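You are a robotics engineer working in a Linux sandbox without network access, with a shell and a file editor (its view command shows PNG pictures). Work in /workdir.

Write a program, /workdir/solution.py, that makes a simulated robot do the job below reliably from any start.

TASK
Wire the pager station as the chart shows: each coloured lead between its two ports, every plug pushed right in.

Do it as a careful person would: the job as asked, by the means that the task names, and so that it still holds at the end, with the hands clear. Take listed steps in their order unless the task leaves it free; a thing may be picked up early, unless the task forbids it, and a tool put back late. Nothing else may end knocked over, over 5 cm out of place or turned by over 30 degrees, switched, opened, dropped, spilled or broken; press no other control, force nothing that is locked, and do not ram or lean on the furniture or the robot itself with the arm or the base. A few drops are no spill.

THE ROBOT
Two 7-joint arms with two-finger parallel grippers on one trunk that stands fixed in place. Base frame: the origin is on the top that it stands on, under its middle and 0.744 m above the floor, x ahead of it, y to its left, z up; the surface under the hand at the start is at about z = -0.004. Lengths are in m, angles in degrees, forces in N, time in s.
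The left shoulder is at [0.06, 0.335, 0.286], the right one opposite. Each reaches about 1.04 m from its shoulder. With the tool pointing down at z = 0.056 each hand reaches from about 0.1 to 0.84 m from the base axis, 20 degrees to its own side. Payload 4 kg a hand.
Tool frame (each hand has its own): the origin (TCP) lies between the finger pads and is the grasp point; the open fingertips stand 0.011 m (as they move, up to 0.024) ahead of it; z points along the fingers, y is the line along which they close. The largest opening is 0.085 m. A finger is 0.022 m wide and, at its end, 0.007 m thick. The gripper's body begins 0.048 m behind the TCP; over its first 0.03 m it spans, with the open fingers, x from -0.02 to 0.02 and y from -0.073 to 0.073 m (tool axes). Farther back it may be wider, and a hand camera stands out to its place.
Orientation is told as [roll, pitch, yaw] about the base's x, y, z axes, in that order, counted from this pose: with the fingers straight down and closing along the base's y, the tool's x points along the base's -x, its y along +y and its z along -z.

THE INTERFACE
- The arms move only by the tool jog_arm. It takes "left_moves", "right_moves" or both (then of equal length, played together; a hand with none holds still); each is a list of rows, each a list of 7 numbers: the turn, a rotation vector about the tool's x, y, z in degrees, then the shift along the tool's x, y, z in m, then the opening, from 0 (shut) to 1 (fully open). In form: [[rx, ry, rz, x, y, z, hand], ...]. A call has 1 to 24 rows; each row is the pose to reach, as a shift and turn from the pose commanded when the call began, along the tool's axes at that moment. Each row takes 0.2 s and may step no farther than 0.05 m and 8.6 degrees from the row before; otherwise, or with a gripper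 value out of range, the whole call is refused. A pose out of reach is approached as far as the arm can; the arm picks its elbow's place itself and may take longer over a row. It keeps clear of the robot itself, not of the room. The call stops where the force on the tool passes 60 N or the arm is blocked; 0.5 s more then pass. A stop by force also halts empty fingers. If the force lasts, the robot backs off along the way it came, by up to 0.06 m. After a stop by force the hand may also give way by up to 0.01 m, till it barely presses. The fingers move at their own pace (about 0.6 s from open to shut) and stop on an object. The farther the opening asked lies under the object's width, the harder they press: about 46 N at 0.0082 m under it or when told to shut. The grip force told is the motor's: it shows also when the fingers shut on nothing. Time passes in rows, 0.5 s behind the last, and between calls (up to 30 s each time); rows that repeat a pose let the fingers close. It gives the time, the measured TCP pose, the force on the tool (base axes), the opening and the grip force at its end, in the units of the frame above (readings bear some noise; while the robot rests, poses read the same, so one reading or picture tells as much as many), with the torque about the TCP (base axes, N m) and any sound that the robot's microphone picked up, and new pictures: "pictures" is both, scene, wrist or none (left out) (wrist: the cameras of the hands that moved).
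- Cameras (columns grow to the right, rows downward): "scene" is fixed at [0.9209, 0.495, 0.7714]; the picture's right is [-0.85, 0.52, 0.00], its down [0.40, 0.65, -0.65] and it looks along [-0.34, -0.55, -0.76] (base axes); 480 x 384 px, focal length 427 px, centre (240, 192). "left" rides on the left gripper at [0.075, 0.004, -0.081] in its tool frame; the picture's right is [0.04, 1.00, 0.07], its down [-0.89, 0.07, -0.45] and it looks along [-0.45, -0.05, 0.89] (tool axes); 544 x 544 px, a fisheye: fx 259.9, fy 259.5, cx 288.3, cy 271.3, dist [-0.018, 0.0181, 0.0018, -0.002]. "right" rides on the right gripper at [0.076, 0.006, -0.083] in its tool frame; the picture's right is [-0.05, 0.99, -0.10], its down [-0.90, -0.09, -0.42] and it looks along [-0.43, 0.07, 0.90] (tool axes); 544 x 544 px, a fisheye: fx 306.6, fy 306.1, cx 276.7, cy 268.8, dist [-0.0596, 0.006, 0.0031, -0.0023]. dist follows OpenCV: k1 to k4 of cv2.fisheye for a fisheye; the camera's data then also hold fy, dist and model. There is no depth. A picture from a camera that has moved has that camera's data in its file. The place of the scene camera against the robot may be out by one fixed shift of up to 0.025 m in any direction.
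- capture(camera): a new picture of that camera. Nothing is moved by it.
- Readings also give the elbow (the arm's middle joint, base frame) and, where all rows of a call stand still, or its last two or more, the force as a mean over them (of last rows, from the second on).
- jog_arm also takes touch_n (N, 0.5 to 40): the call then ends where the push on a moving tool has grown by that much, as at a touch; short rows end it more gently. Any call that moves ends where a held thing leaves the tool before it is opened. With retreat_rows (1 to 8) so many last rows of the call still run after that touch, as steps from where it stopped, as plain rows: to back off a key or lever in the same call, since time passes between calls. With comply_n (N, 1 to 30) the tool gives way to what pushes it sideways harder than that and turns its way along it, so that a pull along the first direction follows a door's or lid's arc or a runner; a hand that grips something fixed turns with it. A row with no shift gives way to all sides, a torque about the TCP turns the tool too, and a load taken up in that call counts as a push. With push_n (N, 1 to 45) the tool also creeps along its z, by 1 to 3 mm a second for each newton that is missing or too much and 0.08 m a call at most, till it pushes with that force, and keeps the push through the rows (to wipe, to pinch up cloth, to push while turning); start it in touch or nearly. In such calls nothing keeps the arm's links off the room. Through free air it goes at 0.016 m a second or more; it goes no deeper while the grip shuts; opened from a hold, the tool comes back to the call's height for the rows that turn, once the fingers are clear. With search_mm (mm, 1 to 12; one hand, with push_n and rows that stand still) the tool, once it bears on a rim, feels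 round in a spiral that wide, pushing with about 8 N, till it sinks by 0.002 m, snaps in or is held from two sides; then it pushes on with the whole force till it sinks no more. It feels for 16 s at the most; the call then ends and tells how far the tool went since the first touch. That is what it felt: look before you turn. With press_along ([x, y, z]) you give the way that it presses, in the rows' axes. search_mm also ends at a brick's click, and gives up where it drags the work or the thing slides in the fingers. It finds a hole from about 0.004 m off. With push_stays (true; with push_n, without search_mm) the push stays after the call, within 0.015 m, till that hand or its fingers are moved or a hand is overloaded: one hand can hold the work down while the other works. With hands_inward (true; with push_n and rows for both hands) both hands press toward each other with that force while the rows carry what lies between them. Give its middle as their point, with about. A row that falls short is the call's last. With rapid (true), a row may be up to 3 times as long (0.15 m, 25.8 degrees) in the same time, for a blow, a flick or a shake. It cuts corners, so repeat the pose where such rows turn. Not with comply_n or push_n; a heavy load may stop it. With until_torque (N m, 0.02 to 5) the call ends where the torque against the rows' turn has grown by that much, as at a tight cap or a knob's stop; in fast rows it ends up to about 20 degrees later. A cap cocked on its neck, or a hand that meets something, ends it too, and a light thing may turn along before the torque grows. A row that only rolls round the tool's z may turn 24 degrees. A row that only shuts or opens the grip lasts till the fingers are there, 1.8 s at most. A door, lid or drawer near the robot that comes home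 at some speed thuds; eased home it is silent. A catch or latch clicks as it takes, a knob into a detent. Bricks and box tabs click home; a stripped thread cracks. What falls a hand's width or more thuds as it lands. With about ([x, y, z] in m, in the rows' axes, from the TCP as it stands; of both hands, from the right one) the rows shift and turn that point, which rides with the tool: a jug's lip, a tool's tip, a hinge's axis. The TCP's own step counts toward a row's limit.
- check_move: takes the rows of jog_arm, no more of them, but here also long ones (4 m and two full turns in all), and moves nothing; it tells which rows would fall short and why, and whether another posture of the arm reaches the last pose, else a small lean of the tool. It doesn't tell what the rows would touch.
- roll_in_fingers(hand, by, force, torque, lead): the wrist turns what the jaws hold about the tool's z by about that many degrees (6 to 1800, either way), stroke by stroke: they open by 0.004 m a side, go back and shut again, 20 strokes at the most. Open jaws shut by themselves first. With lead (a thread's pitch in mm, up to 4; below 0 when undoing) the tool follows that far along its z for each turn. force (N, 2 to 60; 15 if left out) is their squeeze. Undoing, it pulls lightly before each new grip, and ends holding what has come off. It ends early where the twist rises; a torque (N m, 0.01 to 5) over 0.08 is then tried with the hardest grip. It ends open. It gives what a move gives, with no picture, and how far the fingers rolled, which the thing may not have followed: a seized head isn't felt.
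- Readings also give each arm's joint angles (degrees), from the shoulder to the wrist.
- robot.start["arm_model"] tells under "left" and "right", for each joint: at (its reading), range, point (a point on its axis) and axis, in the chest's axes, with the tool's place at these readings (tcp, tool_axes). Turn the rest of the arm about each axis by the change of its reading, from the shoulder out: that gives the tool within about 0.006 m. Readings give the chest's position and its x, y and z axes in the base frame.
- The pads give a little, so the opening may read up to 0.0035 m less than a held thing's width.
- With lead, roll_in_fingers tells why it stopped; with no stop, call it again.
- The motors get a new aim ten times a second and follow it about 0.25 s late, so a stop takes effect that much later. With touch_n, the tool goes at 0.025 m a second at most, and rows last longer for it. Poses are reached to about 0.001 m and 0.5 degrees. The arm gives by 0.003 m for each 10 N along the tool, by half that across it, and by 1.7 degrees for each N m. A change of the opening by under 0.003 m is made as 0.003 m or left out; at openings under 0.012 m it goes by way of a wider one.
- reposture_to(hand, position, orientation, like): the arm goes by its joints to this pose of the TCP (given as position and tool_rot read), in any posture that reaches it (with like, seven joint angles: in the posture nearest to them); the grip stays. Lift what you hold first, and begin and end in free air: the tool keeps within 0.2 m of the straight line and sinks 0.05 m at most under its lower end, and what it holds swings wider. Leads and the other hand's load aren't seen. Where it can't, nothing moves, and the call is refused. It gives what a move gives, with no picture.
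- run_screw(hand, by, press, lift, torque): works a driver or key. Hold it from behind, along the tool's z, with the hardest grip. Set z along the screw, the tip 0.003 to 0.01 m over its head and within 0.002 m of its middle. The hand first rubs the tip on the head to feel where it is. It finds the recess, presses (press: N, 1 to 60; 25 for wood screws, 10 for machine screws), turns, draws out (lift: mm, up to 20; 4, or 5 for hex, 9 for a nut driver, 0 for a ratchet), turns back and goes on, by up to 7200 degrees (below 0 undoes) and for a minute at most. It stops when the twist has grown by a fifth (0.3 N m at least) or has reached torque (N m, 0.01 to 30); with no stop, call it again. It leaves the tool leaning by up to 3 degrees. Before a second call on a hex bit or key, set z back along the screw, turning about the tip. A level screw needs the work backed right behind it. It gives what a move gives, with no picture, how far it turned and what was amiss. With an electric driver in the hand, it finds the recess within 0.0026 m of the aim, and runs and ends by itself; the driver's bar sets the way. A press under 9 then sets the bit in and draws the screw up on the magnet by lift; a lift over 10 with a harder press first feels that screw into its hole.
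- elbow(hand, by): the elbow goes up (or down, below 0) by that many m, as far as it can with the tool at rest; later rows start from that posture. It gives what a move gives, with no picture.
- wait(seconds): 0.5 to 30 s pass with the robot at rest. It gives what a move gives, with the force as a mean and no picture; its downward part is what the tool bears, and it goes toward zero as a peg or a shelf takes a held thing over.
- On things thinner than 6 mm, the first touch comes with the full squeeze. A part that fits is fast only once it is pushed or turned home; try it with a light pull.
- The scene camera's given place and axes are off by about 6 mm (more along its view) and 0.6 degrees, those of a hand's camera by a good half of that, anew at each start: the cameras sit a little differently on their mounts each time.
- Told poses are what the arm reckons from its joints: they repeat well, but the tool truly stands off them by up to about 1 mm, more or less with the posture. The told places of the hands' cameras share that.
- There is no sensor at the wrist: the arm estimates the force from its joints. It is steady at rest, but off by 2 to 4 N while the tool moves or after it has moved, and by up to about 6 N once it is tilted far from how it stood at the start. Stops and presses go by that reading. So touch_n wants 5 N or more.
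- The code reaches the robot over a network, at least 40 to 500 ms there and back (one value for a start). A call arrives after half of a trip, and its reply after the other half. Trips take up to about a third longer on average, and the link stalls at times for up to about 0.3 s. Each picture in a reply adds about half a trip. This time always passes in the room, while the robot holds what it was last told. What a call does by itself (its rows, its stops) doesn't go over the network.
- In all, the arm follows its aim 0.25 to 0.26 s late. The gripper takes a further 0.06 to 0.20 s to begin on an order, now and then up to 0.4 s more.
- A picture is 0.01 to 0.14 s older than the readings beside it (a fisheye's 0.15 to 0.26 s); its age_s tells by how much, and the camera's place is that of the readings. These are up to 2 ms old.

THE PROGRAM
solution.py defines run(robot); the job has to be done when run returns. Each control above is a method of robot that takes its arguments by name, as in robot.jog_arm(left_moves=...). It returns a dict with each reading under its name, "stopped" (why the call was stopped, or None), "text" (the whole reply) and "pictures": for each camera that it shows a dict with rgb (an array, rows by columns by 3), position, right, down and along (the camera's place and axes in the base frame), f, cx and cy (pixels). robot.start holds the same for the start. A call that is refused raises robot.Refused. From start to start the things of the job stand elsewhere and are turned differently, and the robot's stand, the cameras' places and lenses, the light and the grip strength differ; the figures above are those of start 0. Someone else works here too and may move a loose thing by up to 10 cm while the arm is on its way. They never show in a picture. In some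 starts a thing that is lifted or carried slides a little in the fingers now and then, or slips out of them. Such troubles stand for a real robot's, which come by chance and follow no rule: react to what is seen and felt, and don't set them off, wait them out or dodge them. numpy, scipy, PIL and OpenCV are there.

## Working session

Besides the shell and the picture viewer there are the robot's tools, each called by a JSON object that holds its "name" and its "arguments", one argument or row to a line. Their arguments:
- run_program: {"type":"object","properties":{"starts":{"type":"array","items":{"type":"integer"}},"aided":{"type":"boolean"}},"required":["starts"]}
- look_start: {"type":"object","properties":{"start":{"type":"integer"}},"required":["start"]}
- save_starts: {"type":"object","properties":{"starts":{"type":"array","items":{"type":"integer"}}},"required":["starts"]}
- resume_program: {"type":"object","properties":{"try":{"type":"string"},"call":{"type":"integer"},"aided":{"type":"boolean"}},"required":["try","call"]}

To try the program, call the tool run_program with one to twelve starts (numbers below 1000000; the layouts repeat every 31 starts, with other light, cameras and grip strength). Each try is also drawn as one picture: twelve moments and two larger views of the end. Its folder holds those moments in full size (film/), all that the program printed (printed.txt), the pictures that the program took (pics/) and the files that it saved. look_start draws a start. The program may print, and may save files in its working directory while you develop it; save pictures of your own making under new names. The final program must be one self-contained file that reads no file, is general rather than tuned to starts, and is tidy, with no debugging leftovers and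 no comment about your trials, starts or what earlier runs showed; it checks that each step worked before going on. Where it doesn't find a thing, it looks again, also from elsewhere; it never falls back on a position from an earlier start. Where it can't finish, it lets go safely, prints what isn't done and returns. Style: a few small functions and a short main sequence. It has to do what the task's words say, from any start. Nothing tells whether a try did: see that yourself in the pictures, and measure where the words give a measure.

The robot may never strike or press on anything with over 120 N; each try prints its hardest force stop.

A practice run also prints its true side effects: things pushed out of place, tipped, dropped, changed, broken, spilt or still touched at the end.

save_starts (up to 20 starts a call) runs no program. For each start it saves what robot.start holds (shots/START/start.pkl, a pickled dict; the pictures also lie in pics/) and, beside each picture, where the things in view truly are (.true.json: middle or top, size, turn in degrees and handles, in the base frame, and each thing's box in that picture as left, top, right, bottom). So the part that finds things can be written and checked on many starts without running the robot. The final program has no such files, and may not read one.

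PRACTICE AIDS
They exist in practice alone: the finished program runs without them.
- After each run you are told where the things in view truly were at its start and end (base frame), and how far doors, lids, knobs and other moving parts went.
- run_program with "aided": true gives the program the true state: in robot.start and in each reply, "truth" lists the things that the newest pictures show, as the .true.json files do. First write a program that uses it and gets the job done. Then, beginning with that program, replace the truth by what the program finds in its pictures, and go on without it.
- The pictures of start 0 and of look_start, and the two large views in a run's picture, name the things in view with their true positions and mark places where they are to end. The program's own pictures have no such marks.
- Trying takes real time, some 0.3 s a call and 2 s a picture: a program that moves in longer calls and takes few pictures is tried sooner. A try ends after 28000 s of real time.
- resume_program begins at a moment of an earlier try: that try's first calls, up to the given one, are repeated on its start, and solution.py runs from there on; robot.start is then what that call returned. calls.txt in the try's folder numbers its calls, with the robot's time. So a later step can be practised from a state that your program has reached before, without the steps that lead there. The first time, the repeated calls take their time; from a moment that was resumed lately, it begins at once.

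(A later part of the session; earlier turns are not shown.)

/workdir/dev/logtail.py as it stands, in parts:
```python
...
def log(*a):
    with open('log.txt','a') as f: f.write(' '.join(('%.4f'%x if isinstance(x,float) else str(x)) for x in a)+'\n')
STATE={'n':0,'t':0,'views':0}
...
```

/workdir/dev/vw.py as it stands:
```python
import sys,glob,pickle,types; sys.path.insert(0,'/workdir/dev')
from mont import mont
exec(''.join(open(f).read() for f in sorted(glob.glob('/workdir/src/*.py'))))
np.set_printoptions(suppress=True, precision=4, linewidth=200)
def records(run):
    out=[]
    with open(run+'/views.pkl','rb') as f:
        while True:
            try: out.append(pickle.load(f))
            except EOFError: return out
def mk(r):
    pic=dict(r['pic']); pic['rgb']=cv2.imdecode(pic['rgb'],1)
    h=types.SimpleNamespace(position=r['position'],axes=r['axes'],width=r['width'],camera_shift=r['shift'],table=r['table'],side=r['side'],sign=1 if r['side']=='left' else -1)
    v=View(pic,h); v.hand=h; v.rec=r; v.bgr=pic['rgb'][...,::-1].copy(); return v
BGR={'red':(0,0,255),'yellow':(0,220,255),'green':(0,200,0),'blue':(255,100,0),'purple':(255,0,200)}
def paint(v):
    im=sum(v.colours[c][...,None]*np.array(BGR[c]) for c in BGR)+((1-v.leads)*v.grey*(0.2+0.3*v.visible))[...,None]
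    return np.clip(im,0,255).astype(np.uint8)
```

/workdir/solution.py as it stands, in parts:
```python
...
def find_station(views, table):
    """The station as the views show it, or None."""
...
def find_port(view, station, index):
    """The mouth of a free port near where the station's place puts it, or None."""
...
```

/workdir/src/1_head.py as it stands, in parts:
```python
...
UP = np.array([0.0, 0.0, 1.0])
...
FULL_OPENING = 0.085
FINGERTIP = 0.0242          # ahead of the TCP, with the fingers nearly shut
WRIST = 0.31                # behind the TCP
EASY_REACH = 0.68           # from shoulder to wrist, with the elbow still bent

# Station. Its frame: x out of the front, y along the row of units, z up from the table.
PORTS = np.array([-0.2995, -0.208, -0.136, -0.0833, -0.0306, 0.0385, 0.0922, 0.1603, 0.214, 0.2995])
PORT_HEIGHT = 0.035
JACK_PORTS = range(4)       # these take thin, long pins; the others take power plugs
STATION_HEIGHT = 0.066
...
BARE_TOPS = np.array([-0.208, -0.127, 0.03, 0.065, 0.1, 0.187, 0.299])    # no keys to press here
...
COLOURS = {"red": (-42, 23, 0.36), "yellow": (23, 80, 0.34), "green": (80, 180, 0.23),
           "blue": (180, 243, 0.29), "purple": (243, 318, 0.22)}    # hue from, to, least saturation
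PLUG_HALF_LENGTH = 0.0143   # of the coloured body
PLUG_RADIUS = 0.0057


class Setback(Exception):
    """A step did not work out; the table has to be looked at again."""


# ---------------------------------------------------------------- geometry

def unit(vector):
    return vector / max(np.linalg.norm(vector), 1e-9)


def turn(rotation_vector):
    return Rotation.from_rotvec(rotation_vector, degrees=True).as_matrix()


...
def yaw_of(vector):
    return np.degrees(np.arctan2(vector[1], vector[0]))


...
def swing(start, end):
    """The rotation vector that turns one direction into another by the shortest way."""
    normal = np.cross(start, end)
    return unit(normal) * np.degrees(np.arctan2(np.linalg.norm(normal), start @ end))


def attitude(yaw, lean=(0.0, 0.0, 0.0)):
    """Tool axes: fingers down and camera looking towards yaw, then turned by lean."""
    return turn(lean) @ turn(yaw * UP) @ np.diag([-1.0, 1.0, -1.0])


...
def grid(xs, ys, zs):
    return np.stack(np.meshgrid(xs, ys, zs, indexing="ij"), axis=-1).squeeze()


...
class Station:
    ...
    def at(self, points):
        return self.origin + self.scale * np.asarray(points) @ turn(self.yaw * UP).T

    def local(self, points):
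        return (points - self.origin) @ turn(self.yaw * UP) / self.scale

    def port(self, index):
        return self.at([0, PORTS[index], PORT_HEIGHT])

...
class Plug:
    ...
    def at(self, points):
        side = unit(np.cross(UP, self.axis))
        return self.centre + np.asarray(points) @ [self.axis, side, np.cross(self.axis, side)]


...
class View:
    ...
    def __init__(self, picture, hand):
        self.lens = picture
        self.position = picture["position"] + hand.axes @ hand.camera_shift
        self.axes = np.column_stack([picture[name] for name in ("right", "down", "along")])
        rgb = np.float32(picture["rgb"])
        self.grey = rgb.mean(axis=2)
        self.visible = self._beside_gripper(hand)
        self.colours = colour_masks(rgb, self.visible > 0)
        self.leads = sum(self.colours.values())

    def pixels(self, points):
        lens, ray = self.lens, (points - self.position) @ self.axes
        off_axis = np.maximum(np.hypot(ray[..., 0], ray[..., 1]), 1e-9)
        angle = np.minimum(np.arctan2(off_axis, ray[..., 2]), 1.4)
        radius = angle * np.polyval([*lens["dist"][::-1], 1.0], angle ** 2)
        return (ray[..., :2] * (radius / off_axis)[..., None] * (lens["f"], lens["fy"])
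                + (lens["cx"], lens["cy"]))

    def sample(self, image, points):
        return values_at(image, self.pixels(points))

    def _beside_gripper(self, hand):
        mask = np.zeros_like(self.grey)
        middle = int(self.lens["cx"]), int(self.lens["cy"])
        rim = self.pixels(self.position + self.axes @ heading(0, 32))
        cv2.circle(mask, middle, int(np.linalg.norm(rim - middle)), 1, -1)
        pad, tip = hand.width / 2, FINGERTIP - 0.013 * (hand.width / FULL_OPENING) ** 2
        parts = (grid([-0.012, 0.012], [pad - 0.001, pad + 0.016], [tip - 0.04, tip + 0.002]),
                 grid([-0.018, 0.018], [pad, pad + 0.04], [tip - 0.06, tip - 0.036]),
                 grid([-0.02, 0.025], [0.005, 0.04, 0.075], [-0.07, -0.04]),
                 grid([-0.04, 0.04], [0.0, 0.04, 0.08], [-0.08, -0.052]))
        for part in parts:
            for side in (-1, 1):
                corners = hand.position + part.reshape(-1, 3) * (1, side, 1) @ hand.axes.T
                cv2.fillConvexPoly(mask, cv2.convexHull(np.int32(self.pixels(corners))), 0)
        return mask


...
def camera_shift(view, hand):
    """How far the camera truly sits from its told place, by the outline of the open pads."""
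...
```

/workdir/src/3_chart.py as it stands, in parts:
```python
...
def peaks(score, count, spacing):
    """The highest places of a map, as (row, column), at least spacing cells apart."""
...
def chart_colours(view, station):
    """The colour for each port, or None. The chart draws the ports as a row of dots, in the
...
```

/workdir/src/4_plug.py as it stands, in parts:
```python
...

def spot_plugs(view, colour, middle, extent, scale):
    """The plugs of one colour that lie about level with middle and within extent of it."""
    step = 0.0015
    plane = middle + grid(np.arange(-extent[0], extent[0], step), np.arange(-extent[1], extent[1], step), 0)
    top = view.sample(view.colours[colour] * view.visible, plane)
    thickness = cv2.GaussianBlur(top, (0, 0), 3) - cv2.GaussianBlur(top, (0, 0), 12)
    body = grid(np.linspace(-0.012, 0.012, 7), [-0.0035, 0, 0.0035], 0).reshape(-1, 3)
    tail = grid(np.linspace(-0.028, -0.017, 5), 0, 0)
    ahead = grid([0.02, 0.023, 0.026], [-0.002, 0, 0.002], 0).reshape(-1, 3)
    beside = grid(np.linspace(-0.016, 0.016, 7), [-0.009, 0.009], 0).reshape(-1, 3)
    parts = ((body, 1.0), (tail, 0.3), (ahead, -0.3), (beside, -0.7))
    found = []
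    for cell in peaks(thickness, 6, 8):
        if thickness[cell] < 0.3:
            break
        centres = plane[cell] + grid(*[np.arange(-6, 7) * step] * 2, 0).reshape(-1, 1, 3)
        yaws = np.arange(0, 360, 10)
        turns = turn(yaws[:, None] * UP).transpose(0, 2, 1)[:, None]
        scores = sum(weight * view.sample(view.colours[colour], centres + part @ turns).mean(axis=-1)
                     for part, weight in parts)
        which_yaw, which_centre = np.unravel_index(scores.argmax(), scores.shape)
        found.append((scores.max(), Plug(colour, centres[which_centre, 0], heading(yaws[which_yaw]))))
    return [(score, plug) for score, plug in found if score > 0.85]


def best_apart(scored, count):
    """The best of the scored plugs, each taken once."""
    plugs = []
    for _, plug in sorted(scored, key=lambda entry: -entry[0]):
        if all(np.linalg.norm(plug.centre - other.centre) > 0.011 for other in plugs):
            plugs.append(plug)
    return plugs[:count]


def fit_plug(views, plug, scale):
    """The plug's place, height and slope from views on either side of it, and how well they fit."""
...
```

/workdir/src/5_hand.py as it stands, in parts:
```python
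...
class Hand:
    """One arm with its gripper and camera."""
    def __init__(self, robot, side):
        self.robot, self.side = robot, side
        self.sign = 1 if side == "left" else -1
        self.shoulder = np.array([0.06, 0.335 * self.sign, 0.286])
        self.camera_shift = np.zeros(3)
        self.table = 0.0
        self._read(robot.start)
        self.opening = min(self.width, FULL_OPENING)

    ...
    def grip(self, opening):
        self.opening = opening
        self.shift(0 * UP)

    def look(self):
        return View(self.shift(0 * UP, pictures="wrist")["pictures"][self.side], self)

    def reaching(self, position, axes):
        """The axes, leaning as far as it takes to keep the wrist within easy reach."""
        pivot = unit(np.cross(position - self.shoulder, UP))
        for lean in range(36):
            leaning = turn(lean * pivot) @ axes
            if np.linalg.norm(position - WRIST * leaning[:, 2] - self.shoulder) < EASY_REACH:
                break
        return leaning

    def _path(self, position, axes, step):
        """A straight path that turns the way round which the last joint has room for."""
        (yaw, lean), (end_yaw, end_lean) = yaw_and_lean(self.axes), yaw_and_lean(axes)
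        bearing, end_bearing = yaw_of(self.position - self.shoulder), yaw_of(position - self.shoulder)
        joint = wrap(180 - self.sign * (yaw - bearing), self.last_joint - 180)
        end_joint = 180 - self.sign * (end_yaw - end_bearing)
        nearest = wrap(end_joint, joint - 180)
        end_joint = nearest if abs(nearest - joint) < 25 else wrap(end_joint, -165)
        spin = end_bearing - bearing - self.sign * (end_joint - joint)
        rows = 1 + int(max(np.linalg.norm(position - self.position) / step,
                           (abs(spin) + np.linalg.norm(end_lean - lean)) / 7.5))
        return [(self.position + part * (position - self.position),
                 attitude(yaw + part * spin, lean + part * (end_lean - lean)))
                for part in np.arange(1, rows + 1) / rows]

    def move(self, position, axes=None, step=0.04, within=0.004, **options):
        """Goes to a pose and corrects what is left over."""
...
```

```bash
cd /workdir && python3 - <<'E'
import re
p='src/1_head.py'; s=open(p).read()
s=s.replace('''EASY_REACH = 0.68           # from shoulder to wrist, with the elbow still bent
''','''EASY_REACH = 0.68           # from shoulder to wrist, with the elbow still bent
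FULL_REACH = 0.715
PAD_HALF_WIDTH = 0.011
GIVE = 0.0006               # of the arm, for each newton across the fingers
''')
s=s.replace('''PLUG_RADIUS = 0.0057
''','''PLUG_RADIUS = 0.0057

# Handling
ROUNDS = 40                 # of looking at the table and then handling one plug
CARRY_HEIGHT = 0.1          # of the TCP over the table
PLUG_OPENING = 0.021        # of the fingers around a plug
GRIP_PLACE = -0.003         # along the plug, from the middle of its body
HOLD_DOWN_FORCE = 35
SEATING_FORCE = 40
CORD_FORCE = 14
''')
s=s.replace('''        self.visible = self._beside_gripper(hand)
''','''        self._hide_gripper(hand)
''')
s=s.replace('''    def _beside_gripper(self, hand):
        mask = np.zeros_like(self.grey)
''','''    def hide(self, corners):
        cv2.fillConvexPoly(self.visible, cv2.convexHull(np.int32(self.pixels(corners.reshape(-1, 3)))), 0)

    def _hide_gripper(self, hand):
        self.visible = np.zeros_like(self.grey)
''')
s=s.replace("cv2.circle(mask, middle","cv2.circle(self.visible, middle")
s=s.replace('''                corners = hand.position + part.reshape(-1, 3) * (1, side, 1) @ hand.axes.T
                cv2.fillConvexPoly(mask, cv2.convexHull(np.int32(self.pixels(corners))), 0)
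        return mask
''','''                self.hide(hand.position + part * (1, side, 1) @ hand.axes.T)
''')
open(p,'w').write(s)

p='src/5_hand.py'; s=open(p).read()
a=s.index('    def reaching'); b=s.index('    def _path')
s=s[:a]+'''    def reaching(self, position, axes):
        """The axes, leaning no more than it takes to keep the wrist within reach."""
        leans = grid(np.arange(-20, 21, 2), np.arange(-36, 37, 2), 0).reshape(-1, 3)
        leaning = axes @ turn(leans)
        reach = np.linalg.norm(position - WRIST * leaning[:, :, 2] - self.shoulder, axis=1)
        strain = 300 * np.maximum(reach, EASY_REACH) + 5000 * np.maximum(reach, FULL_REACH)
        return leaning[np.argmin(abs(leans) @ (3, 1, 0) + strain)]

'''+s[b:]
s=s.rstrip('\n')+'''

    def hover(self, position, axes, **options):
        self.move(position, self.reaching(position, axes), **options)


'''
open(p,'w').write(s)

p='src/4_plug.py'; s=open(p).read()
s=s.replace("def spot_plugs(view, colour, middle, extent, scale):","def spot_plugs(view, colour, middle, extent):")
s=s.replace("    top = view.sample(view.colours[colour] * view.visible, plane)\n","    mask = view.colours[colour] * view.visible\n    top = view.sample(mask, plane)\n")
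s=s.replace("view.sample(view.colours[colour], centres + part @ turns)","view.sample(mask, centres + part @ turns)")
s=s.replace("if all(np.linalg.norm(plug.centre - other.centre) > 0.011 for other in plugs):","if all(np.linalg.norm(plug.centre - other.centre) > 0.02 for other in plugs):")
open(p,'w').write(s)
E
cat > src/6_job.py <<'E'
# ---------------------------------------------------------------- the job

class Job:
    """What is known of the table, and the steps that wire the station."""

    def __init__(self, robot):
        self.hands = self.left, self.right = Hand(robot, "left"), Hand(robot, "right")
        self.station = self.chart = None
        self.views = []
        self.seated = set()
        self.attempts = dict.fromkeys(COLOURS, 0)

    def other(self, hand):
        return self.left if hand is self.right else self.right

    def open_ports(self):
        return [index for index in range(len(PORTS)) if index not in self.seated]

    def make_room(self, hand, place):
        """Sends the other hand aside if it is near the place where this one is going."""
        other = self.other(hand)
        if other.sign * (other.position[1] - place[1]) < 0.25:
            other.move(np.array([0.45, place[1] + 0.32 * other.sign, 0.28]), attitude(180))

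    # ------------------------------------------------------------ looking

    def survey(self):
        """Both hands look down at the table and find the station."""
        frame = self.station or Station(np.array([0.44, 0.0, 0.0]), 0.0)
        for ahead, aside in np.roll([(0.08, 0.22), (0.13, 0.26), (0.04, 0.19)], -max(self.attempts.values()), 0):
            for hand in self.hands:
                hand.opening = FULL_OPENING
                hand.hover(frame.at([ahead, aside * hand.sign, 0.27]), attitude(frame.yaw + 180, -8 * frame.along))
            self.views = [hand.look() for hand in self.hands]
            station = find_station(self.views, (self.left.table + self.right.table) / 2)
            if station:
                self.station = station
                return
        raise Setback("the station is not to be seen")

    def free_spot(self, near):
        """A place on the table in front of the station, with no lead on it."""
        step = 0.002
        area = self.station.at(grid(np.arange(0.03, 0.3, step), np.arange(-0.45, 0.45, step), 0))
        taken = np.max([view.sample(view.leads * view.visible, area) for view in self.views], axis=0) > 0.3
        room = ndimage.distance_transform_edt(np.pad(~taken, 1), step)[1:-1, 1:-1]
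        worth = np.minimum(room, 0.05) - 0.12 * np.linalg.norm(area - near, axis=-1)
        return area[peaks(worth, 1, 1)[0]]

    def calibrate(self, hand):
        """Finds how the hand's camera sits, and the table's height by touch."""
        station, axes = self.station, attitude(self.station.yaw + 180)
        for ahead in (0.18, 0.22, 0.15):
            hand.hover(station.at([ahead, 0.2 * hand.sign, 0.09]), axes)
            shift = camera_shift(hand.look(), hand)
            if shift is not None:
                hand.camera_shift = hand.camera_shift + shift
                break
        spot = self.free_spot(station.at([0.14, 0.15 * hand.sign, 0]))
        self.make_room(hand, spot)
        hand.move(spot + CARRY_HEIGHT * UP, axes)
        hand.opening = 0
        hand.move(spot + 0.05 * UP, axes)
        if not hand.shift(-0.048 * UP, rows=24, touch_n=6)["stopped"]:
            raise Setback("the table was not felt")
        hand.table = hand.position[2] - FINGERTIP
        hand.move(spot + 0.2 * UP, axes)

    def read_chart(self):
        station = self.station
        hand = self.left if station.origin[1] > 0 else self.right
        hand.opening = FULL_OPENING
        self.make_room(hand, station.origin)
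        for ahead, aside, lean in ((-0.07, 0, 15), (-0.03, 0.04, 15), (-0.08, 0.02, 8)):
            hand.move(station.at([ahead, aside * hand.sign, 0.28]), attitude(station.yaw + 180, lean * station.along))
            self.chart = chart_colours(hand.look(), station)
            if self.chart:
                return
        raise Setback("the chart cannot be read")

    def in_port(self, index):
        """The plug that belongs in this port, as it sits there."""
        outward = self.station.outward
        return Plug(self.chart[index], self.station.port(index) + PLUG_HALF_LENGTH * outward, -outward)

    def occupied(self, index):
        plug = self.in_port(index)
        view = min(self.views, key=lambda view: np.linalg.norm(view.position - plug.centre))
        body = grid(np.linspace(-0.011, 0.005, 6), [-0.003, 0, 0.003], 0)
        return max(view.sample(view.colours[plug.colour], plug.at(body + (0, aside, 0))).mean()
                   for aside in (-0.003, 0, 0.003)) > 0.65

    def without_seated(self, view):
        for index in self.seated:
            view.hide(self.in_port(index).at(grid([-0.024, 0.05], [-0.008, 0.008], [-0.004, 0.004])))
        return view

    def loose_plugs(self, colour, count):
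        station = self.station
        found = [(score - 0.5 * np.linalg.norm(plug.centre - view.position), plug) for view in self.views
                 for score, plug in spot_plugs(view, colour, station.at([0.2, 0, PLUG_RADIUS]), (0.33, 0.62))]
        return best_apart(found, count)

    def choose(self):
        """The plug that is best taken next, and its port."""
        for index in self.open_ports():
            if self.occupied(index):
                return self.in_port(index), index
        for view in self.views:
            self.without_seated(view).hide(self.station.at(grid([-0.6, -0.3, -0.02], np.linspace(-0.35, 0.35, 5), 0)))
        choices = []
        for colour in COLOURS:
            ports = [index for index in self.open_ports() if self.chart[index] == colour]
            for plug in self.loose_plugs(colour, len(ports)) if ports else ():
                view = min(self.views, key=lambda view: np.linalg.norm(view.position - plug.centre))
                for index in ports:
                    way = abs((self.station.port(index) - plug.centre) @ self.station.along)
                    cost = 5 * clutter([view], plug, GRIP_PLACE) + way + 0.3 * len(ports) + 0.3 * self.attempts[colour]
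                    choices.append((cost, plug, index))
        if not choices:
            self.attempts = {colour: count + 1 for colour, count in self.attempts.items()}
            raise Setback("no plug for the open ports is to be seen")
        return min(choices, key=lambda choice: choice[0])[1:]

    def examine(self, hand, plug):
        """Looks at a plug from close by on either side; returns it as it lies, and the views."""
        views = []
        for aside in (0.035, -0.035):
            place = plug.at([-0.005, aside, 0]) * (1, 1, 0) + (hand.table + 0.095) * UP
            hand.hover(place, attitude(yaw_of(plug.axis)))
            views.append(self.without_seated(hand.look()))
        fits = [fit_plug(views, seen, self.station.scale) for view in views
                for seen in best_apart(spot_plugs(view, plug.colour, plug.centre, (0.02, 0.02)), 1)]
        plug, fit = max(fits, key=lambda entry: entry[1], default=(plug, 0))
        log('fit', plug, fit)
        if fit < 0.3:
            raise Setback(f"the {plug.colour} plug is not where it was")
        return plug, views

    # ------------------------------------------------------------ handling

    def grasp(self, hand, plug, views):
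        """Takes the plug where the fingers have room; notes how it lies in the tool's frame."""
        along = min(np.arange(-0.017, 0.018, 0.002),
                    key=lambda along: clutter(views, plug, along) + 4 * abs(along - GRIP_PLACE))
        point = plug.at([along, 0, 0])
        axes = hand.reaching(point + 0.02 * UP, attitude(yaw_of(plug.axis)))
        position = point - (FINGERTIP - 0.006) * axes[:, 2]
        lowest = position[2] - abs(axes[2]) @ (PAD_HALF_WIDTH, PLUG_OPENING / 2 + 0.007, FINGERTIP)
        position = position + max(hand.table + 0.001 - lowest, 0) * UP
        hand.opening = PLUG_OPENING
        hand.move(position * (1, 1, 0) + (hand.table + CARRY_HEIGHT) * UP, axes)
        hand.move(position + 0.02 * UP, axes, touch_n=10)
        hand.move(position, axes, step=0.004, within=0.0012, touch_n=8)
        hand.grip(0)
        centre, axis = (plug.centre - hand.position) @ hand.axes, plug.axis @ hand.axes
        hand.held = Plug(plug.colour, centre * (1, 0, 1), unit(axis * (1, 0, 1)))
        log('grasp', along, [round(clutter(views, plug, a), 3) for a in (along, GRIP_PLACE)], hand.held, hand.width)
        self.check_grip(hand)

    def check_grip(self, hand):
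        if abs(hand.width - 2 * PLUG_RADIUS) > 0.0018:
            raise Setback(f"the {hand.held.colour} plug is not properly between the fingers")

    def carry(self, hand, place, yaw):
        """Lifts the plug and takes it over a place, slowly, so that a caught cord is felt."""
        height = (hand.table + CARRY_HEIGHT) * UP
        hand.move(hand.position * (1, 1, 0) + height, touch_n=CORD_FORCE)
        self.make_room(hand, place)
        hand.hover(place * (1, 1, 0) + height, attitude(yaw), touch_n=CORD_FORCE)

    def put_down(self, hand):
        """Lowers what the hand holds to the table and lets go of it."""
        if hand.width > 0.002:
            drop = max(hand.position[2] - hand.table - FINGERTIP - 0.003, 0)
            hand.shift(-drop * UP, rows=8, touch_n=8)
        self.let_go(hand)

    def let_go(self, hand):
        hand.grip(PLUG_OPENING + 0.006)
        hand.held = None

    def stand_back(self):
        """Empties the hands and lifts them clear."""
        for hand in self.hands:
            if hand.held:
                if self.station.local(hand.position)[0] < 0.07 and hand.width > 0.002:
                    hand.shift(0.06 * self.station.outward, rows=4, touch_n=30)
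                self.put_down(hand)
        for hand in self.hands:
            if hand.position[2] < 0.16:
                hand.shift((0.17 - hand.position[2]) * UP, rows=6)

    def pose_for(self, hand, front):
        """The hand's pose that holds its plug square to the station, with the body's front there."""
        level = turn(swing(hand.held.axis, np.array([-1.0, 0, 0])))
        axes = attitude(self.station.yaw + 180) @ level
        return front - axes @ (hand.held.centre + PLUG_HALF_LENGTH * hand.held.axis), axes

    def sight_port(self, hand, index):
        """Looks past the held plug at the port; returns the port's mouth."""
        station = self.station
        for aside in (0.025, -0.025, 0.04):
            hand.move(*self.pose_for(hand, station.at([0.03, PORTS[index] + aside * hand.sign, 0.075])))
            self.check_grip(hand)
            mouth = find_port(hand.look(), station, index)
            log('port', index, None if mouth is None else (station.local(mouth) - station.local(station.port(index))) * 1000)
            if mouth is not None:
                return mouth
        raise Setback(f"port {index + 1} is not where it was")

    def hold_station(self, hand, index):
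        """Presses the station down on a bare part of its top, beside the port."""
        station = self.station
        tops = BARE_TOPS[hand.sign * (BARE_TOPS - PORTS[index]) > 0.105]
        spot = station.at([-0.035, tops[np.argmin(abs(tops - PORTS[index]))], STATION_HEIGHT])
        axes = attitude(station.yaw + 180, -20 * hand.sign * station.outward)
        touching = spot - FINGERTIP * axes[:, 2]
        hand.opening = 0
        hand.move(touching + 0.09 * UP + 0.03 * hand.sign * station.along, axes)
        hand.move(touching + 0.015 * UP, axes, step=0.025)
        if not hand.shift(-0.025 * UP, rows=8, touch_n=8)["stopped"]:
            raise Setback("the station's top was not felt")
        log('top', (hand.position - touching) * 1000)
        hand.shift(0 * UP, rows=5, push_n=HOLD_DOWN_FORCE, push_stays=True, press_along=(-UP @ hand.axes).tolist())

    def push_home(self, hand, mouth):
        """Pushes harder step by step; tells whether the plug snapped in."""
        outward, free = self.station.outward, hand.force
        hand.shift(-0.016 * outward, rows=4)
        for _ in range(14):
            heard = hand.shift(-0.003 * outward).get("heard")
            force = (hand.force - free) @ outward
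            gap = (hand.position - self.pose_for(hand, mouth)[0]) @ outward
            log('  push', round(gap * 1000, 1), round(force, 1), heard or '')
            if heard or force > (12 if gap > 0.007 else SEATING_FORCE):
                break
        hand.shift(GIVE * max(force, 0) * outward, rows=2)
        return bool(heard)

    def feel_home(self, hand):
        """Feels around for the hole and pushes; tells whether the plug snapped in."""
        inward = -self.station.outward @ hand.axes
        return bool(hand.shift(0 * UP, rows=3, push_n=32, press_along=inward.tolist(), search_mm=7).get("heard"))

    def plug_in(self, hand, index):
        station = self.station
        self.carry(hand, station.at([0.06, PORTS[index], 0]), station.yaw + 180)
        mouth = self.sight_port(hand, index)
        self.hold_station(self.other(hand), index)
        position, axes = self.pose_for(hand, mouth + 0.02 * station.outward)
        hand.move(position + 0.02 * UP + 0.004 * station.outward, axes)
        hand.move(position, axes, step=0.01, within=0.001)
        self.check_grip(hand)
        if not (self.push_home(hand, mouth) or self.feel_home(hand)):
            raise Setback(f"the {hand.held.colour} plug did not snap into port {index + 1}")
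        self.seated.add(index)
        self.attempts[hand.held.colour] = 0
        self.let_go(hand)

    def handle(self, plug, index):
        """Takes a plug and plugs it in, or first lays it where it can be taken better."""
        own = self.left if PORTS[index] > 0.06 else self.right
        hand = own if np.linalg.norm((plug.centre - own.shoulder)[:2]) < 0.85 else self.other(own)
        self.attempts[plug.colour] += 1
        self.make_room(hand, plug.centre)
        self.grasp(hand, *self.examine(hand, plug))
        if hand is own and -0.011 < hand.held.centre[0] < 0.0015 and -0.14 < hand.held.axis[2] < 0.3:
            self.plug_in(hand, index)
        else:
            spot = self.free_spot((plug.centre + self.station.at([0.16, PORTS[index], 0])) / 2)
            self.carry(hand, spot, yaw_of(plug.axis))
            self.put_down(hand)


def clutter(views, plug, along):
    """How much of the room for the fingers is taken by leads, for a grip at this place on the plug."""
    beside = np.arange(0.009, 0.02, 0.001)
    room = plug.at(grid(along + np.arange(-0.013, 0.0131, 0.001), np.r_[-beside, beside], -0.002))
    return np.min([view.sample(view.leads, room).mean() for view in views])


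def run(robot):
    job = Job(robot)
    for _ in range(ROUNDS):
        try:
            job.stand_back()
            job.survey()
            if not job.chart:
                for hand in job.hands:
                    job.calibrate(hand)
                job.read_chart()
                continue
            job.seated = set(filter(job.occupied, job.seated))
            if not job.open_ports():
                print("All leads are plugged in.")
                return
            job.handle(*job.choose())
        except (Setback, robot.Refused) as trouble:
            print(f"Looking again: {trouble}.")
    job.stand_back()
    print("Not done: no plug is seated in port", ", ".join(str(index + 1) for index in job.open_ports()))
E
cat >> dev/logtail.py <<'E'
import builtins
def print(*a):
    log('PRINT',STATE['n'],STATE['t'],*a)
def _wrap(name):
    f=getattr(Job,name)
    def g(self,*a):
        t=time.process_time()
        try:
            r=f(self,*a)
        finally:
            if name=='survey': log('survey n',STATE['n'],'t',STATE['t'],self.station,sorted(self.seated))
            if name=='calibrate': log('calib',a[0].side,a[0].camera_shift*1000,a[0].table)
        if name=='choose': log('==== choose',r,'cpu %.1f'%(time.process_time()-t))
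        return r
    setattr(Job,name,g)
for _n in ('survey','calibrate','choose'): _wrap(_n)
_run=run
def run(robot):
    try: _run(robot)
    finally:
        L=open('log.txt').read().split('\n')
        builtins.print('t',STATE['t'],'calls',STATE['n'],'|',' | '.join(l[6:].replace('Looking again: ','') for l in L if l.startswith('PRINT'))[:700])
E
cat > dev/build.sh <<'E'
#!/bin/bash
cd /workdir && cat src/*.py dev/logtail.py > solution.py && [ -n "$1" ] && echo "$1" >> solution.py; python3 -c "import ast;ast.parse(open('/workdir/solution.py').read())"
E
chmod +x dev/build.sh; dev/build.sh "ROUNDS=14"; grep -n "chart" src/3_chart.py | head -3; python3 - <<'E'
import sys; sys.path.insert(0,'/workdir/dev')
exec(open('/workdir/dev/vw.py').read())
for s in (0,6,29):
    V=[mk(r) for r in records(f'/workdir/runs/007_start{s}')]
    st=find_station(V[-2:],0.0)
    print([chart_colours(v,st) for v in V[4:6]])
E
```

```text
1:# ---------------------------------------------------------------- reading the chart
17:def chart_colours(view, station):
18:    """The colour for each port, or None. The chart draws the ports as a row of dots, in the
[('blue', 'green', 'blue', 'green', 'red', 'red', 'yellow', 'yellow', 'purple', 'purple'), None]
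[('blue', 'green', 'blue', 'green', 'red', 'red', 'yellow', 'yellow', 'purple', 'purple'), ('blue', 'green', 'blue', 'green', 'red', 'red', 'yellow', 'yellow', 'purple', 'purple')]
[('blue', 'green', 'blue', 'green', 'red', 'red', 'yellow', 'yellow', 'purple', 'purple'), None]
```

```bash
cd /workdir && sed -i 's/attitude(station.yaw + 180, lean \* station.along)/attitude(station.yaw, lean * station.along)/' src/6_job.py && sed -i 's/^        self.table = 0.0$/        self.table = 0.0\n        self.held = None        # the plug between the fingers, in the tool'"'"'s frame/' src/5_hand.py && dev/build.sh "ROUNDS=14"
```

```text
(no output)
```

{"name": "run_program", "arguments": {
  "starts": [3],
  "aided": true
}}

```text
start 3: the program ran to its end; ended at 929 s after 473 calls; force stops 0; side effects: none; picture: runs/008_start3/film.png
truly, at the start (base frame, m): blue station lead middle [0.624, -0.251, -0.001]; blue station plug middle [0.737, -0.222, 0.002], turned 94.0 degrees; blue station plug middle [0.74, -0.263, 0.002], turned 94.0 degrees; green station lead middle [0.603, -0.081, 0.0]; green station plug middle [0.711, -0.037, 0.001], turned -75.0 degrees; green station plug middle [0.721, -0.075, 0.001], turned -75.0 degrees; red station lead middle [0.688, -0.339, 0.002]; red station plug middle [0.728, -0.302, 0.002], turned 94.0 degrees; red station plug middle [0.729, -0.342, 0.002], turned 91.0 degrees; yellow station lead middle [0.573, 0.171, 0.0]; yellow station plug middle [0.685, 0.201, 0.001], turned 94.0 degrees; yellow station plug middle [0.688, 0.161, 0.001], turned 94.0 degrees; purple station lead middle [0.557, 0.242, 0.0]; purple station plug middle [0.636, 0.326, 0.002], turned 126.0 degrees; purple station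 plug middle [0.66, 0.294, 0.002], turned 125.0 degrees; pager station middle [0.423, 0.016, 0.058], turned 97.0 degrees
truly, at the end (base frame, m): blue station lead middle [0.56, -0.178, 0.024]; blue station plug middle [0.53, -0.269, 0.03], turned -81.0 degrees; blue station plug middle [0.505, -0.108, 0.031], turned -78.0 degrees; green station lead middle [0.603, -0.099, 0.013]; green station plug middle [0.497, -0.057, 0.03], turned 99.0 degrees; green station plug middle [0.516, -0.179, 0.03], turned 101.0 degrees; red station lead middle [0.681, -0.163, 0.006]; red station plug middle [0.708, -0.163, 0.002], turned -122.0 degrees; red station plug middle [0.729, -0.148, 0.002], turned 92.0 degrees; yellow station lead middle [0.58, 0.187, 0.002]; yellow station plug middle [0.548, 0.259, 0.003], turned -79.0 degrees; yellow station plug middle [0.562, 0.194, 0.001], turned -101.0 degrees; purple station lead middle [0.537, 0.255, 0.012]; purple station plug middle [0.443, 0.321, 0.03], turned -86.0 degrees; purple station plug middle [0.455, 0.237, 0.03], turned -83.0 degrees; pager station middle [0.416, 0.015, 0.058], turned 99.0 degrees
t 928.8 calls 473 | 69 132.6000 the yellow plug did not snap into port 8. | 142 276.9000 the purple plug did not snap into port 10. | 213 427.4000 the green plug did not snap into port 2. | 316 621.7000 the blue plug did not snap into port 1. | 351 685.7000 the blue plug did not snap into port 1. | 378 743.1000 port 7 is not where it was. | 473 928.8000 Not done: no plug is seated in port 5, 6, 7, 8
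```

```bash
cd /workdir && cat > dev/lg.sh <<'E'
#!/bin/bash
python3 - "$@" <<'P'
import sys,re
s=open(sys.argv[1]+'/log.txt').read()
s=re.sub(r'\n  push ',' |',s); s=re.sub(r"Plug\(colour='(\w+)', centre=array\((.*?)\), axis=array\((.*?)\)\)",r'\1 \2 \3',s)
s=re.sub(r'np\.float64\((-?\d+\.\d{0,3})\d*\)',r'\1',s); s=re.sub(r'(\.\d)000\b',r'\1',s); s=s.replace('Station(origin=array','').replace(',',''); s=re.sub(' +',' ',s)
print(s)
P
E
chmod +x dev/lg.sh; dev/lg.sh runs/008_start3; sed -n 45,72p runs/008_start3/moves.txt | cut -c1-420
```

```text
survey n 6 t 14.8 ([0.4805 0.0252 0. ]) yaw=7.034 scale=0.977) []
calib left [-1.4765 -0.3982 -3.8987] -0.0041
calib right [-3.1996 0.2059 2.4151] -0.0050
survey n 28 t 62.0 ([ 0.476 0.0219 -0.0046]) yaw=7.231 scale=0.996) []
==== choose (yellow [0.6858 0.201 0.0011] [1. 0. 0.] 7) cpu 2.0
fit yellow [0.6859 0.2014 0.0021] [0.995 0.0713 0.0705] 0.7374
grasp -0.0030 [np.float32(0.0) np.float32(0.0)] yellow [-0.0036 -0. 0.0193] [-0.998 0. -0.0635] 0.0105
port 7 None
port 7 None
port 7 [ 3.0623 -0.6458 0. ]
top [ 0.6899 -0.3618 2.6366] |7.4 11.4 |7.0 14.2 |6.6 19.8 |3.3 19.8 |3.1 24.2 |3.0 29.1 |2.6 32.5 |2.0 36.6 |-1.5 35.8 |-2.4 37.1 |-2.6 38.7 |-7.5 37.9 |-13.1 37.2 |-14.2 38.0 
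PRINT 69 132.6 Looking again: the yellow plug did not snap into port 8.
survey n 78 t 149.8 ([ 0.4679 0.0232 -0.0046]) yaw=8.531 scale=0.998) []
==== choose (purple [0.6488 0.2773 0.0011] [0.6428 0.766 0. ] 8) cpu 1.6
fit purple [0.6494 0.2774 0.0008] [0.5834 0.8122 0.0043] 0.8566
grasp -0.0030 [np.float32(0.0) np.float32(0.0)] purple [-0.0034 -0. 0.0212] [-1. -0. -0.0078] 0.0109
port 8 None
port 8 None
port 8 [ 3.7383 -0.439 0. ]
top [1.0454 0.4052 1.2317] |5.9 8.5 |5.3 12.8 |3.4 14.5 |2.6 17.2 |-1.2 15.0 snap
survey n 114 t 214.0 ([ 0.4686 0.0232 -0.0046]) yaw=8.612 scale=0.997) [8]
==== choose (purple [0.6328 0.3256 0.0011] [0.766 0.6428 0. ] 9) cpu 2.6
fit purple [0.635 0.3259 0.001 ] [0.7758 0.631 0.0064] 0.8417
grasp -0.0030 [np.float32(0.0) np.float32(0.0)] purple [-0.0031 0. 0.0203] [-0.9999 0. -0.0152] 0.0112
port 9 None
port 9 None
port 9 [ 2.7594 -0.507 -0. ]
top [-0.5897 0.6073 3.9878] |7.7 11.9 |7.5 15.8 
PRINT 142 276.9 Looking again: the purple plug did not snap into port 10.
survey n 151 t 296.5 ([ 0.4684 0.0228 -0.0046]) yaw=8.542 scale=0.998) [8]
==== choose (green [ 0.7063 -0.0366 0.0011] [0.9397 0.342 0. ] 3) cpu 2.7
fit green [ 0.709 -0.0361 0.0003] [ 0.9636 0.2656 -0.0311] 0.8133
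grasp -0.0030 [np.float32(0.0) np.float32(0.0)] green [-0.0026 -0. 0.0206] [-0.9898 -0. 0.1423] 0.0105
port 3 None
port 3 None
port 3 [2.8244 0.7024 0. ]
top [1.3025 0.2322 1.9376] |12.3 17.5 
survey n 186 t 367.9 ([ 0.4686 0.023 -0.0046]) yaw=8.595 scale=0.997) [3 8]
==== choose (green [ 0.7018 -0.0812 0.0011] [ 0.866 -0.5 0. ] 1) cpu 2.6
fit green [ 0.7049 -0.0798 -0.0003] [ 0.8891 -0.4572 -0.0214] 0.7950
grasp -0.0030 [np.float32(0.0) np.float32(0.0)] green [-0.0032 -0. 0.0207] [-0.9986 -0. 0.0528] 0.0105
port 1 None
port 1 None
port 1 [ 4.136 0.2312 -0. ]
top [ 0.3619 -0.724 2.4757] |10.2 15.5 
PRINT 213 427.4 Looking again: the green plug did not snap into port 2.
survey n 222 t 443.1 ([ 0.4683 0.0229 -0.0046]) yaw=8.508 scale=0.997) [3 8]
==== choose (green [ 0.5756 -0.1701 0.0011] [-0.5 -0.866 0. ] 1) cpu 2.0
fit green [ 0.5766 -0.1699 -0.0007] [-0.4722 -0.8803 -0.0459] 0.8017
grasp -0.0030 [np.float32(0.0) np.float32(0.0)] green [-0.0035 0. 0.0207] [-0.9989 -0. 0.0459] 0.0109
port 1 None
port 1 None
port 1 [4.0797 0.5422 0. ]
top [-0.3659 0.0086 1.8864] |10.7 16.6 
survey n 255 t 502.1 ([ 0.4686 0.0232 -0.0046]) yaw=8.569 scale=0.996) [1 3 8]
==== choose (purple [0.4932 0.3419 0.0011] [-0.866 0.5 0. ] 9) cpu 1.4
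fit purple [0.4935 0.3418 0.0009] [-0.8885 0.4589 -0.0023] 0.8391
grasp -0.0030 [np.float32(0.0) np.float32(0.0)] purple [-0.003 -0. 0.0205] [-1. -0. 0.0058] 0.0112
port 9 None
port 9 None
port 9 [ 2.5797 -0.5878 0. ]
top [0.7588 0.1544 3.8136] |7.5 8.6 |7.3 13.2 
survey n 289 t 561.5 ([ 0.4687 0.0228 -0.0046]) yaw=8.603 scale=0.997) [1 3 8 9]
==== choose (blue [ 0.732 -0.2239 0.0011] [1. 0. 0.] 0) cpu 1.8
fit blue [ 0.7354 -0.2219 0.0001] [0.9966 0.0816 0.0131] 0.8206
grasp -0.0030 [np.float32(0.0) np.float32(0.0)] blue [-0.002 -0. 0.0211] [-1. -0. -0.0078] 0.0112
port 0 None
port 0 None
port 0 [3.2593 1.6157 0. ]
top [-0.0118 0.3446 3.5653] |7.2 13.1 
PRINT 316 621.7 Looking again: the blue plug did not snap into port 1.
survey n 325 t 639.2 ([ 0.4682 0.0229 -0.0046]) yaw=8.541 scale=0.997) [1 3 8 9]
==== choose (blue [ 0.5921 -0.2615 0.0011] [-0.866 -0.5 0. ] 0) cpu 1.1
fit blue [ 0.5918 -0.2604 0.0002] [-0.884 -0.4629 -0.0662] 0.7946
grasp -0.0030 [np.float32(0.0) np.float32(0.0)] blue [-0.0037 0. 0.0205] [-0.998 -0. 0.0627] 0.0112
port 0 None
port 0 None
port 0 [4.2394 1.3803 0. ]
top [ 0.2155 -0.0815 3.5505] |11.3 16.9 
PRINT 351 685.7 Looking again: the blue plug did not snap into port 1.
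survey n 360 t 702.2 ([ 0.4699 0.0236 -0.0046]) yaw=8.879 scale=0.996) [1 3 8 9]
==== choose (yellow [0.6982 0.1573 0.0011] [1. 0. 0.] 6) cpu 1.8
fit yellow [0.6971 0.1585 0.0023] [0.9977 0.0278 0.062 ] 0.7448
grasp -0.0030 [np.float32(0.0) np.float32(0.0)] yellow [-0.0029 0. 0.0191] [-0.9977 -0. -0.0672] 0.0105
port 6 None
port 6 None
port 6 None
PRINT 378 743.1 Looking again: port 7 is not where it was.
survey n 386 t 757.5 ([ 0.4702 0.024 -0.0046]) yaw=8.924 scale=0.996) [1 3 8 9]
==== choose (blue [ 0.5936 -0.2606 0.0011] [-0.9397 -0.342 0. ] 0) cpu 1.2
fit blue [ 0.5942 -0.2601 0.0013] [-0.9272 -0.3681 -0.0694] 0.7978
grasp -0.0030 [np.float32(0.0) np.float32(0.0)] blue [-0.0027 -0. 0.0194] [-0.9977 0. 0.0676] 0.0112
port 0 None
port 0 None
port 0 [-0. 0.3 -0. ]
top [-0.219 0.3544 3.7484] |11.6 17.0 
survey n 420 t 816.3 ([ 0.4699 0.024 -0.0046]) yaw=8.867 scale=0.996) [0 1 3 8 9]
==== choose (red [ 0.7298 -0.3403 0.0011] [1. 0. 0.] 4) cpu 1.5
fit red [ 0.7298 -0.3411 0.0003] [ 0.9988 0.0303 -0.0397] 0.7377
grasp -0.0170 [np.float32(0.053) np.float32(0.171)] red [-0.0159 -0. 0.0215] [-0.9991 -0. 0.0432] 0.0115
survey n 442 t 866.8 ([ 0.4701 0.024 -0.0046]) yaw=8.909 scale=0.996) [0 1 3 8 9]
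==== choose (blue [ 0.745 -0.1781 0.0011] [0.9397 0.342 0. ] 2) cpu 1.2
fit blue [ 0.7449 -0.1792 -0.0002] [ 0.9666 0.2561 -0.0068] 0.8029
grasp -0.0030 [np.float32(0.0) np.float32(0.0)] blue [-0.0025 -0. 0.0219] [-0.9973 -0. 0.073 ] 0.0105
port 2 None
port 2 None
port 2 [ 0.8544 -0.5428 -0. ]
top [-0.6836 0.1477 1.9325] |11.2 16.8 
PRINT 473 928.8 Not done: no plug is seated in port 5 6 7 8

45 t=99.3 l n=2 [0.4966 0.2253 0.0891] err=[-0.5 -0.5 -0.6] [0.1, 3.5, -172.6] F=[ 0.4 -1.7  1. ] w=0.0105 J=[ 20  33   8 107  -5  37 -16]  
46 t=100.3 l n=1 [0.4968 0.2253 0.089 ] err=[ 0.2  0.  -0.1] [-0.1, 3.5, -172.6] F=[ 0.4 -1.7  1.3] w=0.0105 J=[ 20  33   8 107  -5  37 -17] {'pictures': 'wrist'} 
47 t=102.6 r n=7 [0.4422 0.0087 0.173 ] err=[-0.3 -0.5 -1. ] [-19.8, 0.0, -172.6] F=[ 0.8 -0.4 -0.6] w=0.0 J=[ 15  32 -23  96  -8  45 -22]  
48 t=104.0 r n=4 [0.4392 0.0385 0.0987] err=[ 0.5 -0.5 -0.3] [-19.8, -0.1, -172.5] F=[1.3 0.  0.3] w=0.0 J=[ 20  40 -21  98  -7  34 -23]  
49 t=106.1 r n=8 [0.4394 0.0386 0.0866] err=[ 0.2  0.1 12.9] [-19.9, 0.1, -172.6] F=[ 0.9  1.3 -1.2] w=0.0 J=[ 20  41 -21  99  -7  32 -22] {'touch_n': 8} ["stopped in row 7 (right hand): the force on the tool changed by as much as was asked; the commanded pose now lies on the row's line, as far along as t"]
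50 t=107.7 r n=5 [0.4395 0.0389 0.0868] err=[0.1 0.3 0.2] [-20.5, 0.2, -172.5] F=[-7.8 -6.3 34.6] w=0.0 J=[ 19  41 -22  99  -7  32 -22] {'push_n': 35, 'push_stays': True, 'press_along': [-0.001745328365898309, 0.34037903178548007, 0.9402866948700668]} 
51 t=108.7 l n=2 [0.4991 0.185  0.0693] err=[-0.3 -0.2 -0.5] [-0.1, 3.6, -172.6] F=[1.5 0.  1. ] w=0.0105 J=[ 25  36   8 105  -6  36 -21]  
52 t=109.8 l n=2 [0.4954 0.1852 0.0507] err=[-0.   0.5  0.9] [0.0, 3.7, -173.0] F=[0.5 0.2 2.3] w=0.0105 J=[ 25  38   8 107  -6  32 -21]  
53 t=111.2 l n=4 [0.4833 0.1831 0.0508] err=[ 3.8 -0.1  0.1] [0.1, 4.3, -172.9] F=[9.  3.  0.1] w=0.0105 J=[ 26  37   8 110  -6  30 -22]  
54 t=112.0 l n=1 [0.4829 0.1834 0.0509] err=[2.6 0.7 0.1] [0.1, 4.8, -172.8] F=[11.7  2.8 -3.8] w=0.0105 J=[ 26  37   8 110  -6  29 -22]  
55 t=112.8 l n=1 [0.4824 0.1836 0.0508] err=[ 2.5  0.6 -0.1] [0.2, 5.1, -172.7] F=[14.5  2.7 -3.5] w=0.0105 J=[ 26  37   8 111  -6  28 -22]  
56 t=113.7 l n=1 [0.482  0.1836 0.0508] err=[2.6 0.4 0. ] [0.2, 5.6, -172.6] F=[20.1  3.1 -6.4] w=0.0105 J=[ 27  36   8 111  -6  28 -22]  
57 t=114.5 l n=1 [0.4787 0.1834 0.051 ] err=[-0.3  0.2  0.2] [0.2, 5.4, -172.7] F=[20.2  2.2 -7.7] w=0.0105 J=[ 27  36   8 112  -6  28 -22]  
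58 t=115.3 l n=1 [0.4785 0.1835 0.0511] err=[2.8 0.5 0.1] [0.3, 5.7, -172.6] F=[24.5  3.  -8.9] w=0.0105 J=[ 27  36   8 112  -6  27 -22]  
59 t=116.2 l n=1 [0.4784 0.1835 0.0513] err=[2.9 0.4 0.2] [0.3, 6.1, -172.5] F=[29.3  4.6 -9.8] w=0.0105 J=[ 27  36   9 112  -6  26 -23]  
60 t=117.0 l n=1 [0.478  0.1835 0.0515] err=[2.6 0.4 0.2] [0.3, 6.4, -172.5] F=[32.6  5.6 -8.7] w=0.0105 J=[ 27  36   9 113  -6  26 -23]  
61 t=117.9 l n=1 [0.4774 0.1836 0.0517] err=[2.4 0.5 0.2] [0.4, 6.8, -172.4] F=[ 36.6   6.8 -10.6] w=0.0105 J=[ 28  36   9 113  -6  25 -23]  
62 t=118.7 l n=1 [0.4739 0.1836 0.0524] err=[-0.5  0.4  0.7] [0.3, 6.7, -172.3] F=[ 35.7   7.5 -12.8] w=0.0105 J=[ 28  36   9 114  -6  25 -23]  
63 t=119.5 l n=1 [0.4729 0.1839 0.0524] err=[2.  0.7 0. ] [0.4, 6.9, -172.3] F=[ 36.9   7.8 -11.3] w=0.0105 J=[ 28  35   9 114  -6  25 -24]  
64 t=120.4 l n=1 [0.4727 0.1839 0.0525] err=[2.8 0.4 0.1] [0.5, 7.5, -172.3] F=[ 38.2  10.4 -12.5] w=0.0105 J=[ 28  35   9 115  -6  24 -24]  
65 t=121.2 l n=1 [0.4678 0.1835 0.0525] err=[-1.9 -0.   0. ] [0.3, 7.0, -172.3] F=[ 37.6   9.1 -10.9] w=0.0105 J=[ 28  35   9 115  -6  24 -24]  
66 t=122.0 l n=1 [0.4622 0.1835 0.0519] err=[-2.6  0.4 -0.6] [0.1, 6.8, -172.3] F=[ 36.8   9.8 -15.8] w=0.0105 J=[ 29  35  10 116  -5  24 -24]  
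67 t=122.8 l n=1 [0.4611 0.1835 0.0518] err=[ 1.9  0.4 -0.1] [0.2, 6.8, -172.2] F=[ 37.5  10.7 -12.1] w=0.0105 J=[ 29  35   9 116  -6  24 -24]  
68 t=123.9 l n=2 [0.4621 0.1833 0.0514] err=[-21.6  -3.1  -0.4] [-0.3, 3.9, -172.9] F=[ 3.9  5.8 -0.8] w=0.0105 J=[ 27  36   8 113  -6  28 -23]  
69 t=132.6 l n=3 [0.4606 0.1842 0.0517] err=[-1.5  0.9  0.3] [2.0, 7.2, -172.0] F=[ 2.1  0.2 -0.3] w=0.0105 J=[ 26  34   7 117  -7  22 -22] {'push_n': 32, 'press_along': [-0.9976816430285418, 0.0019425049768745538, -0.06802621434626568], 'search_mm': 7} ['the left tool went since the first touch: [-0.0015, 0.0008, 0.0006]', 'stopped in row 3 (left hand): it sank and bears again, or is held from two sides; the command
70 t=135.6 l n=4 [0.5202 0.1916 0.0517] err=[ 0.1 -0.2  0. ] [2.1, 7.3, -172.0] F=[-0.6 -0.3  1.7] w=0.0105 J=[ 22  38   7 107  -6  28 -19] {'touch_n': 30} 
71 t=137.8 l n=8 [0.5202 0.1913 0.0233] err=[ 0.  -0.3  0.2] [2.1, 7.3, -172.0] F=[1.5 0.2 2.4] w=0.0105 J=[ 22  42   6 108  -7  24 -19] {'touch_n': 8} 
72 t=138.9 l n=1 [0.5202 0.1912 0.0237] err=[ 0.  -0.1  0.4] [2.1, 7.3, -172.0] F=[1.6 0.2 2.3] w=0.0273 J=[ 22  42   6 108  -7  23 -19]  
```

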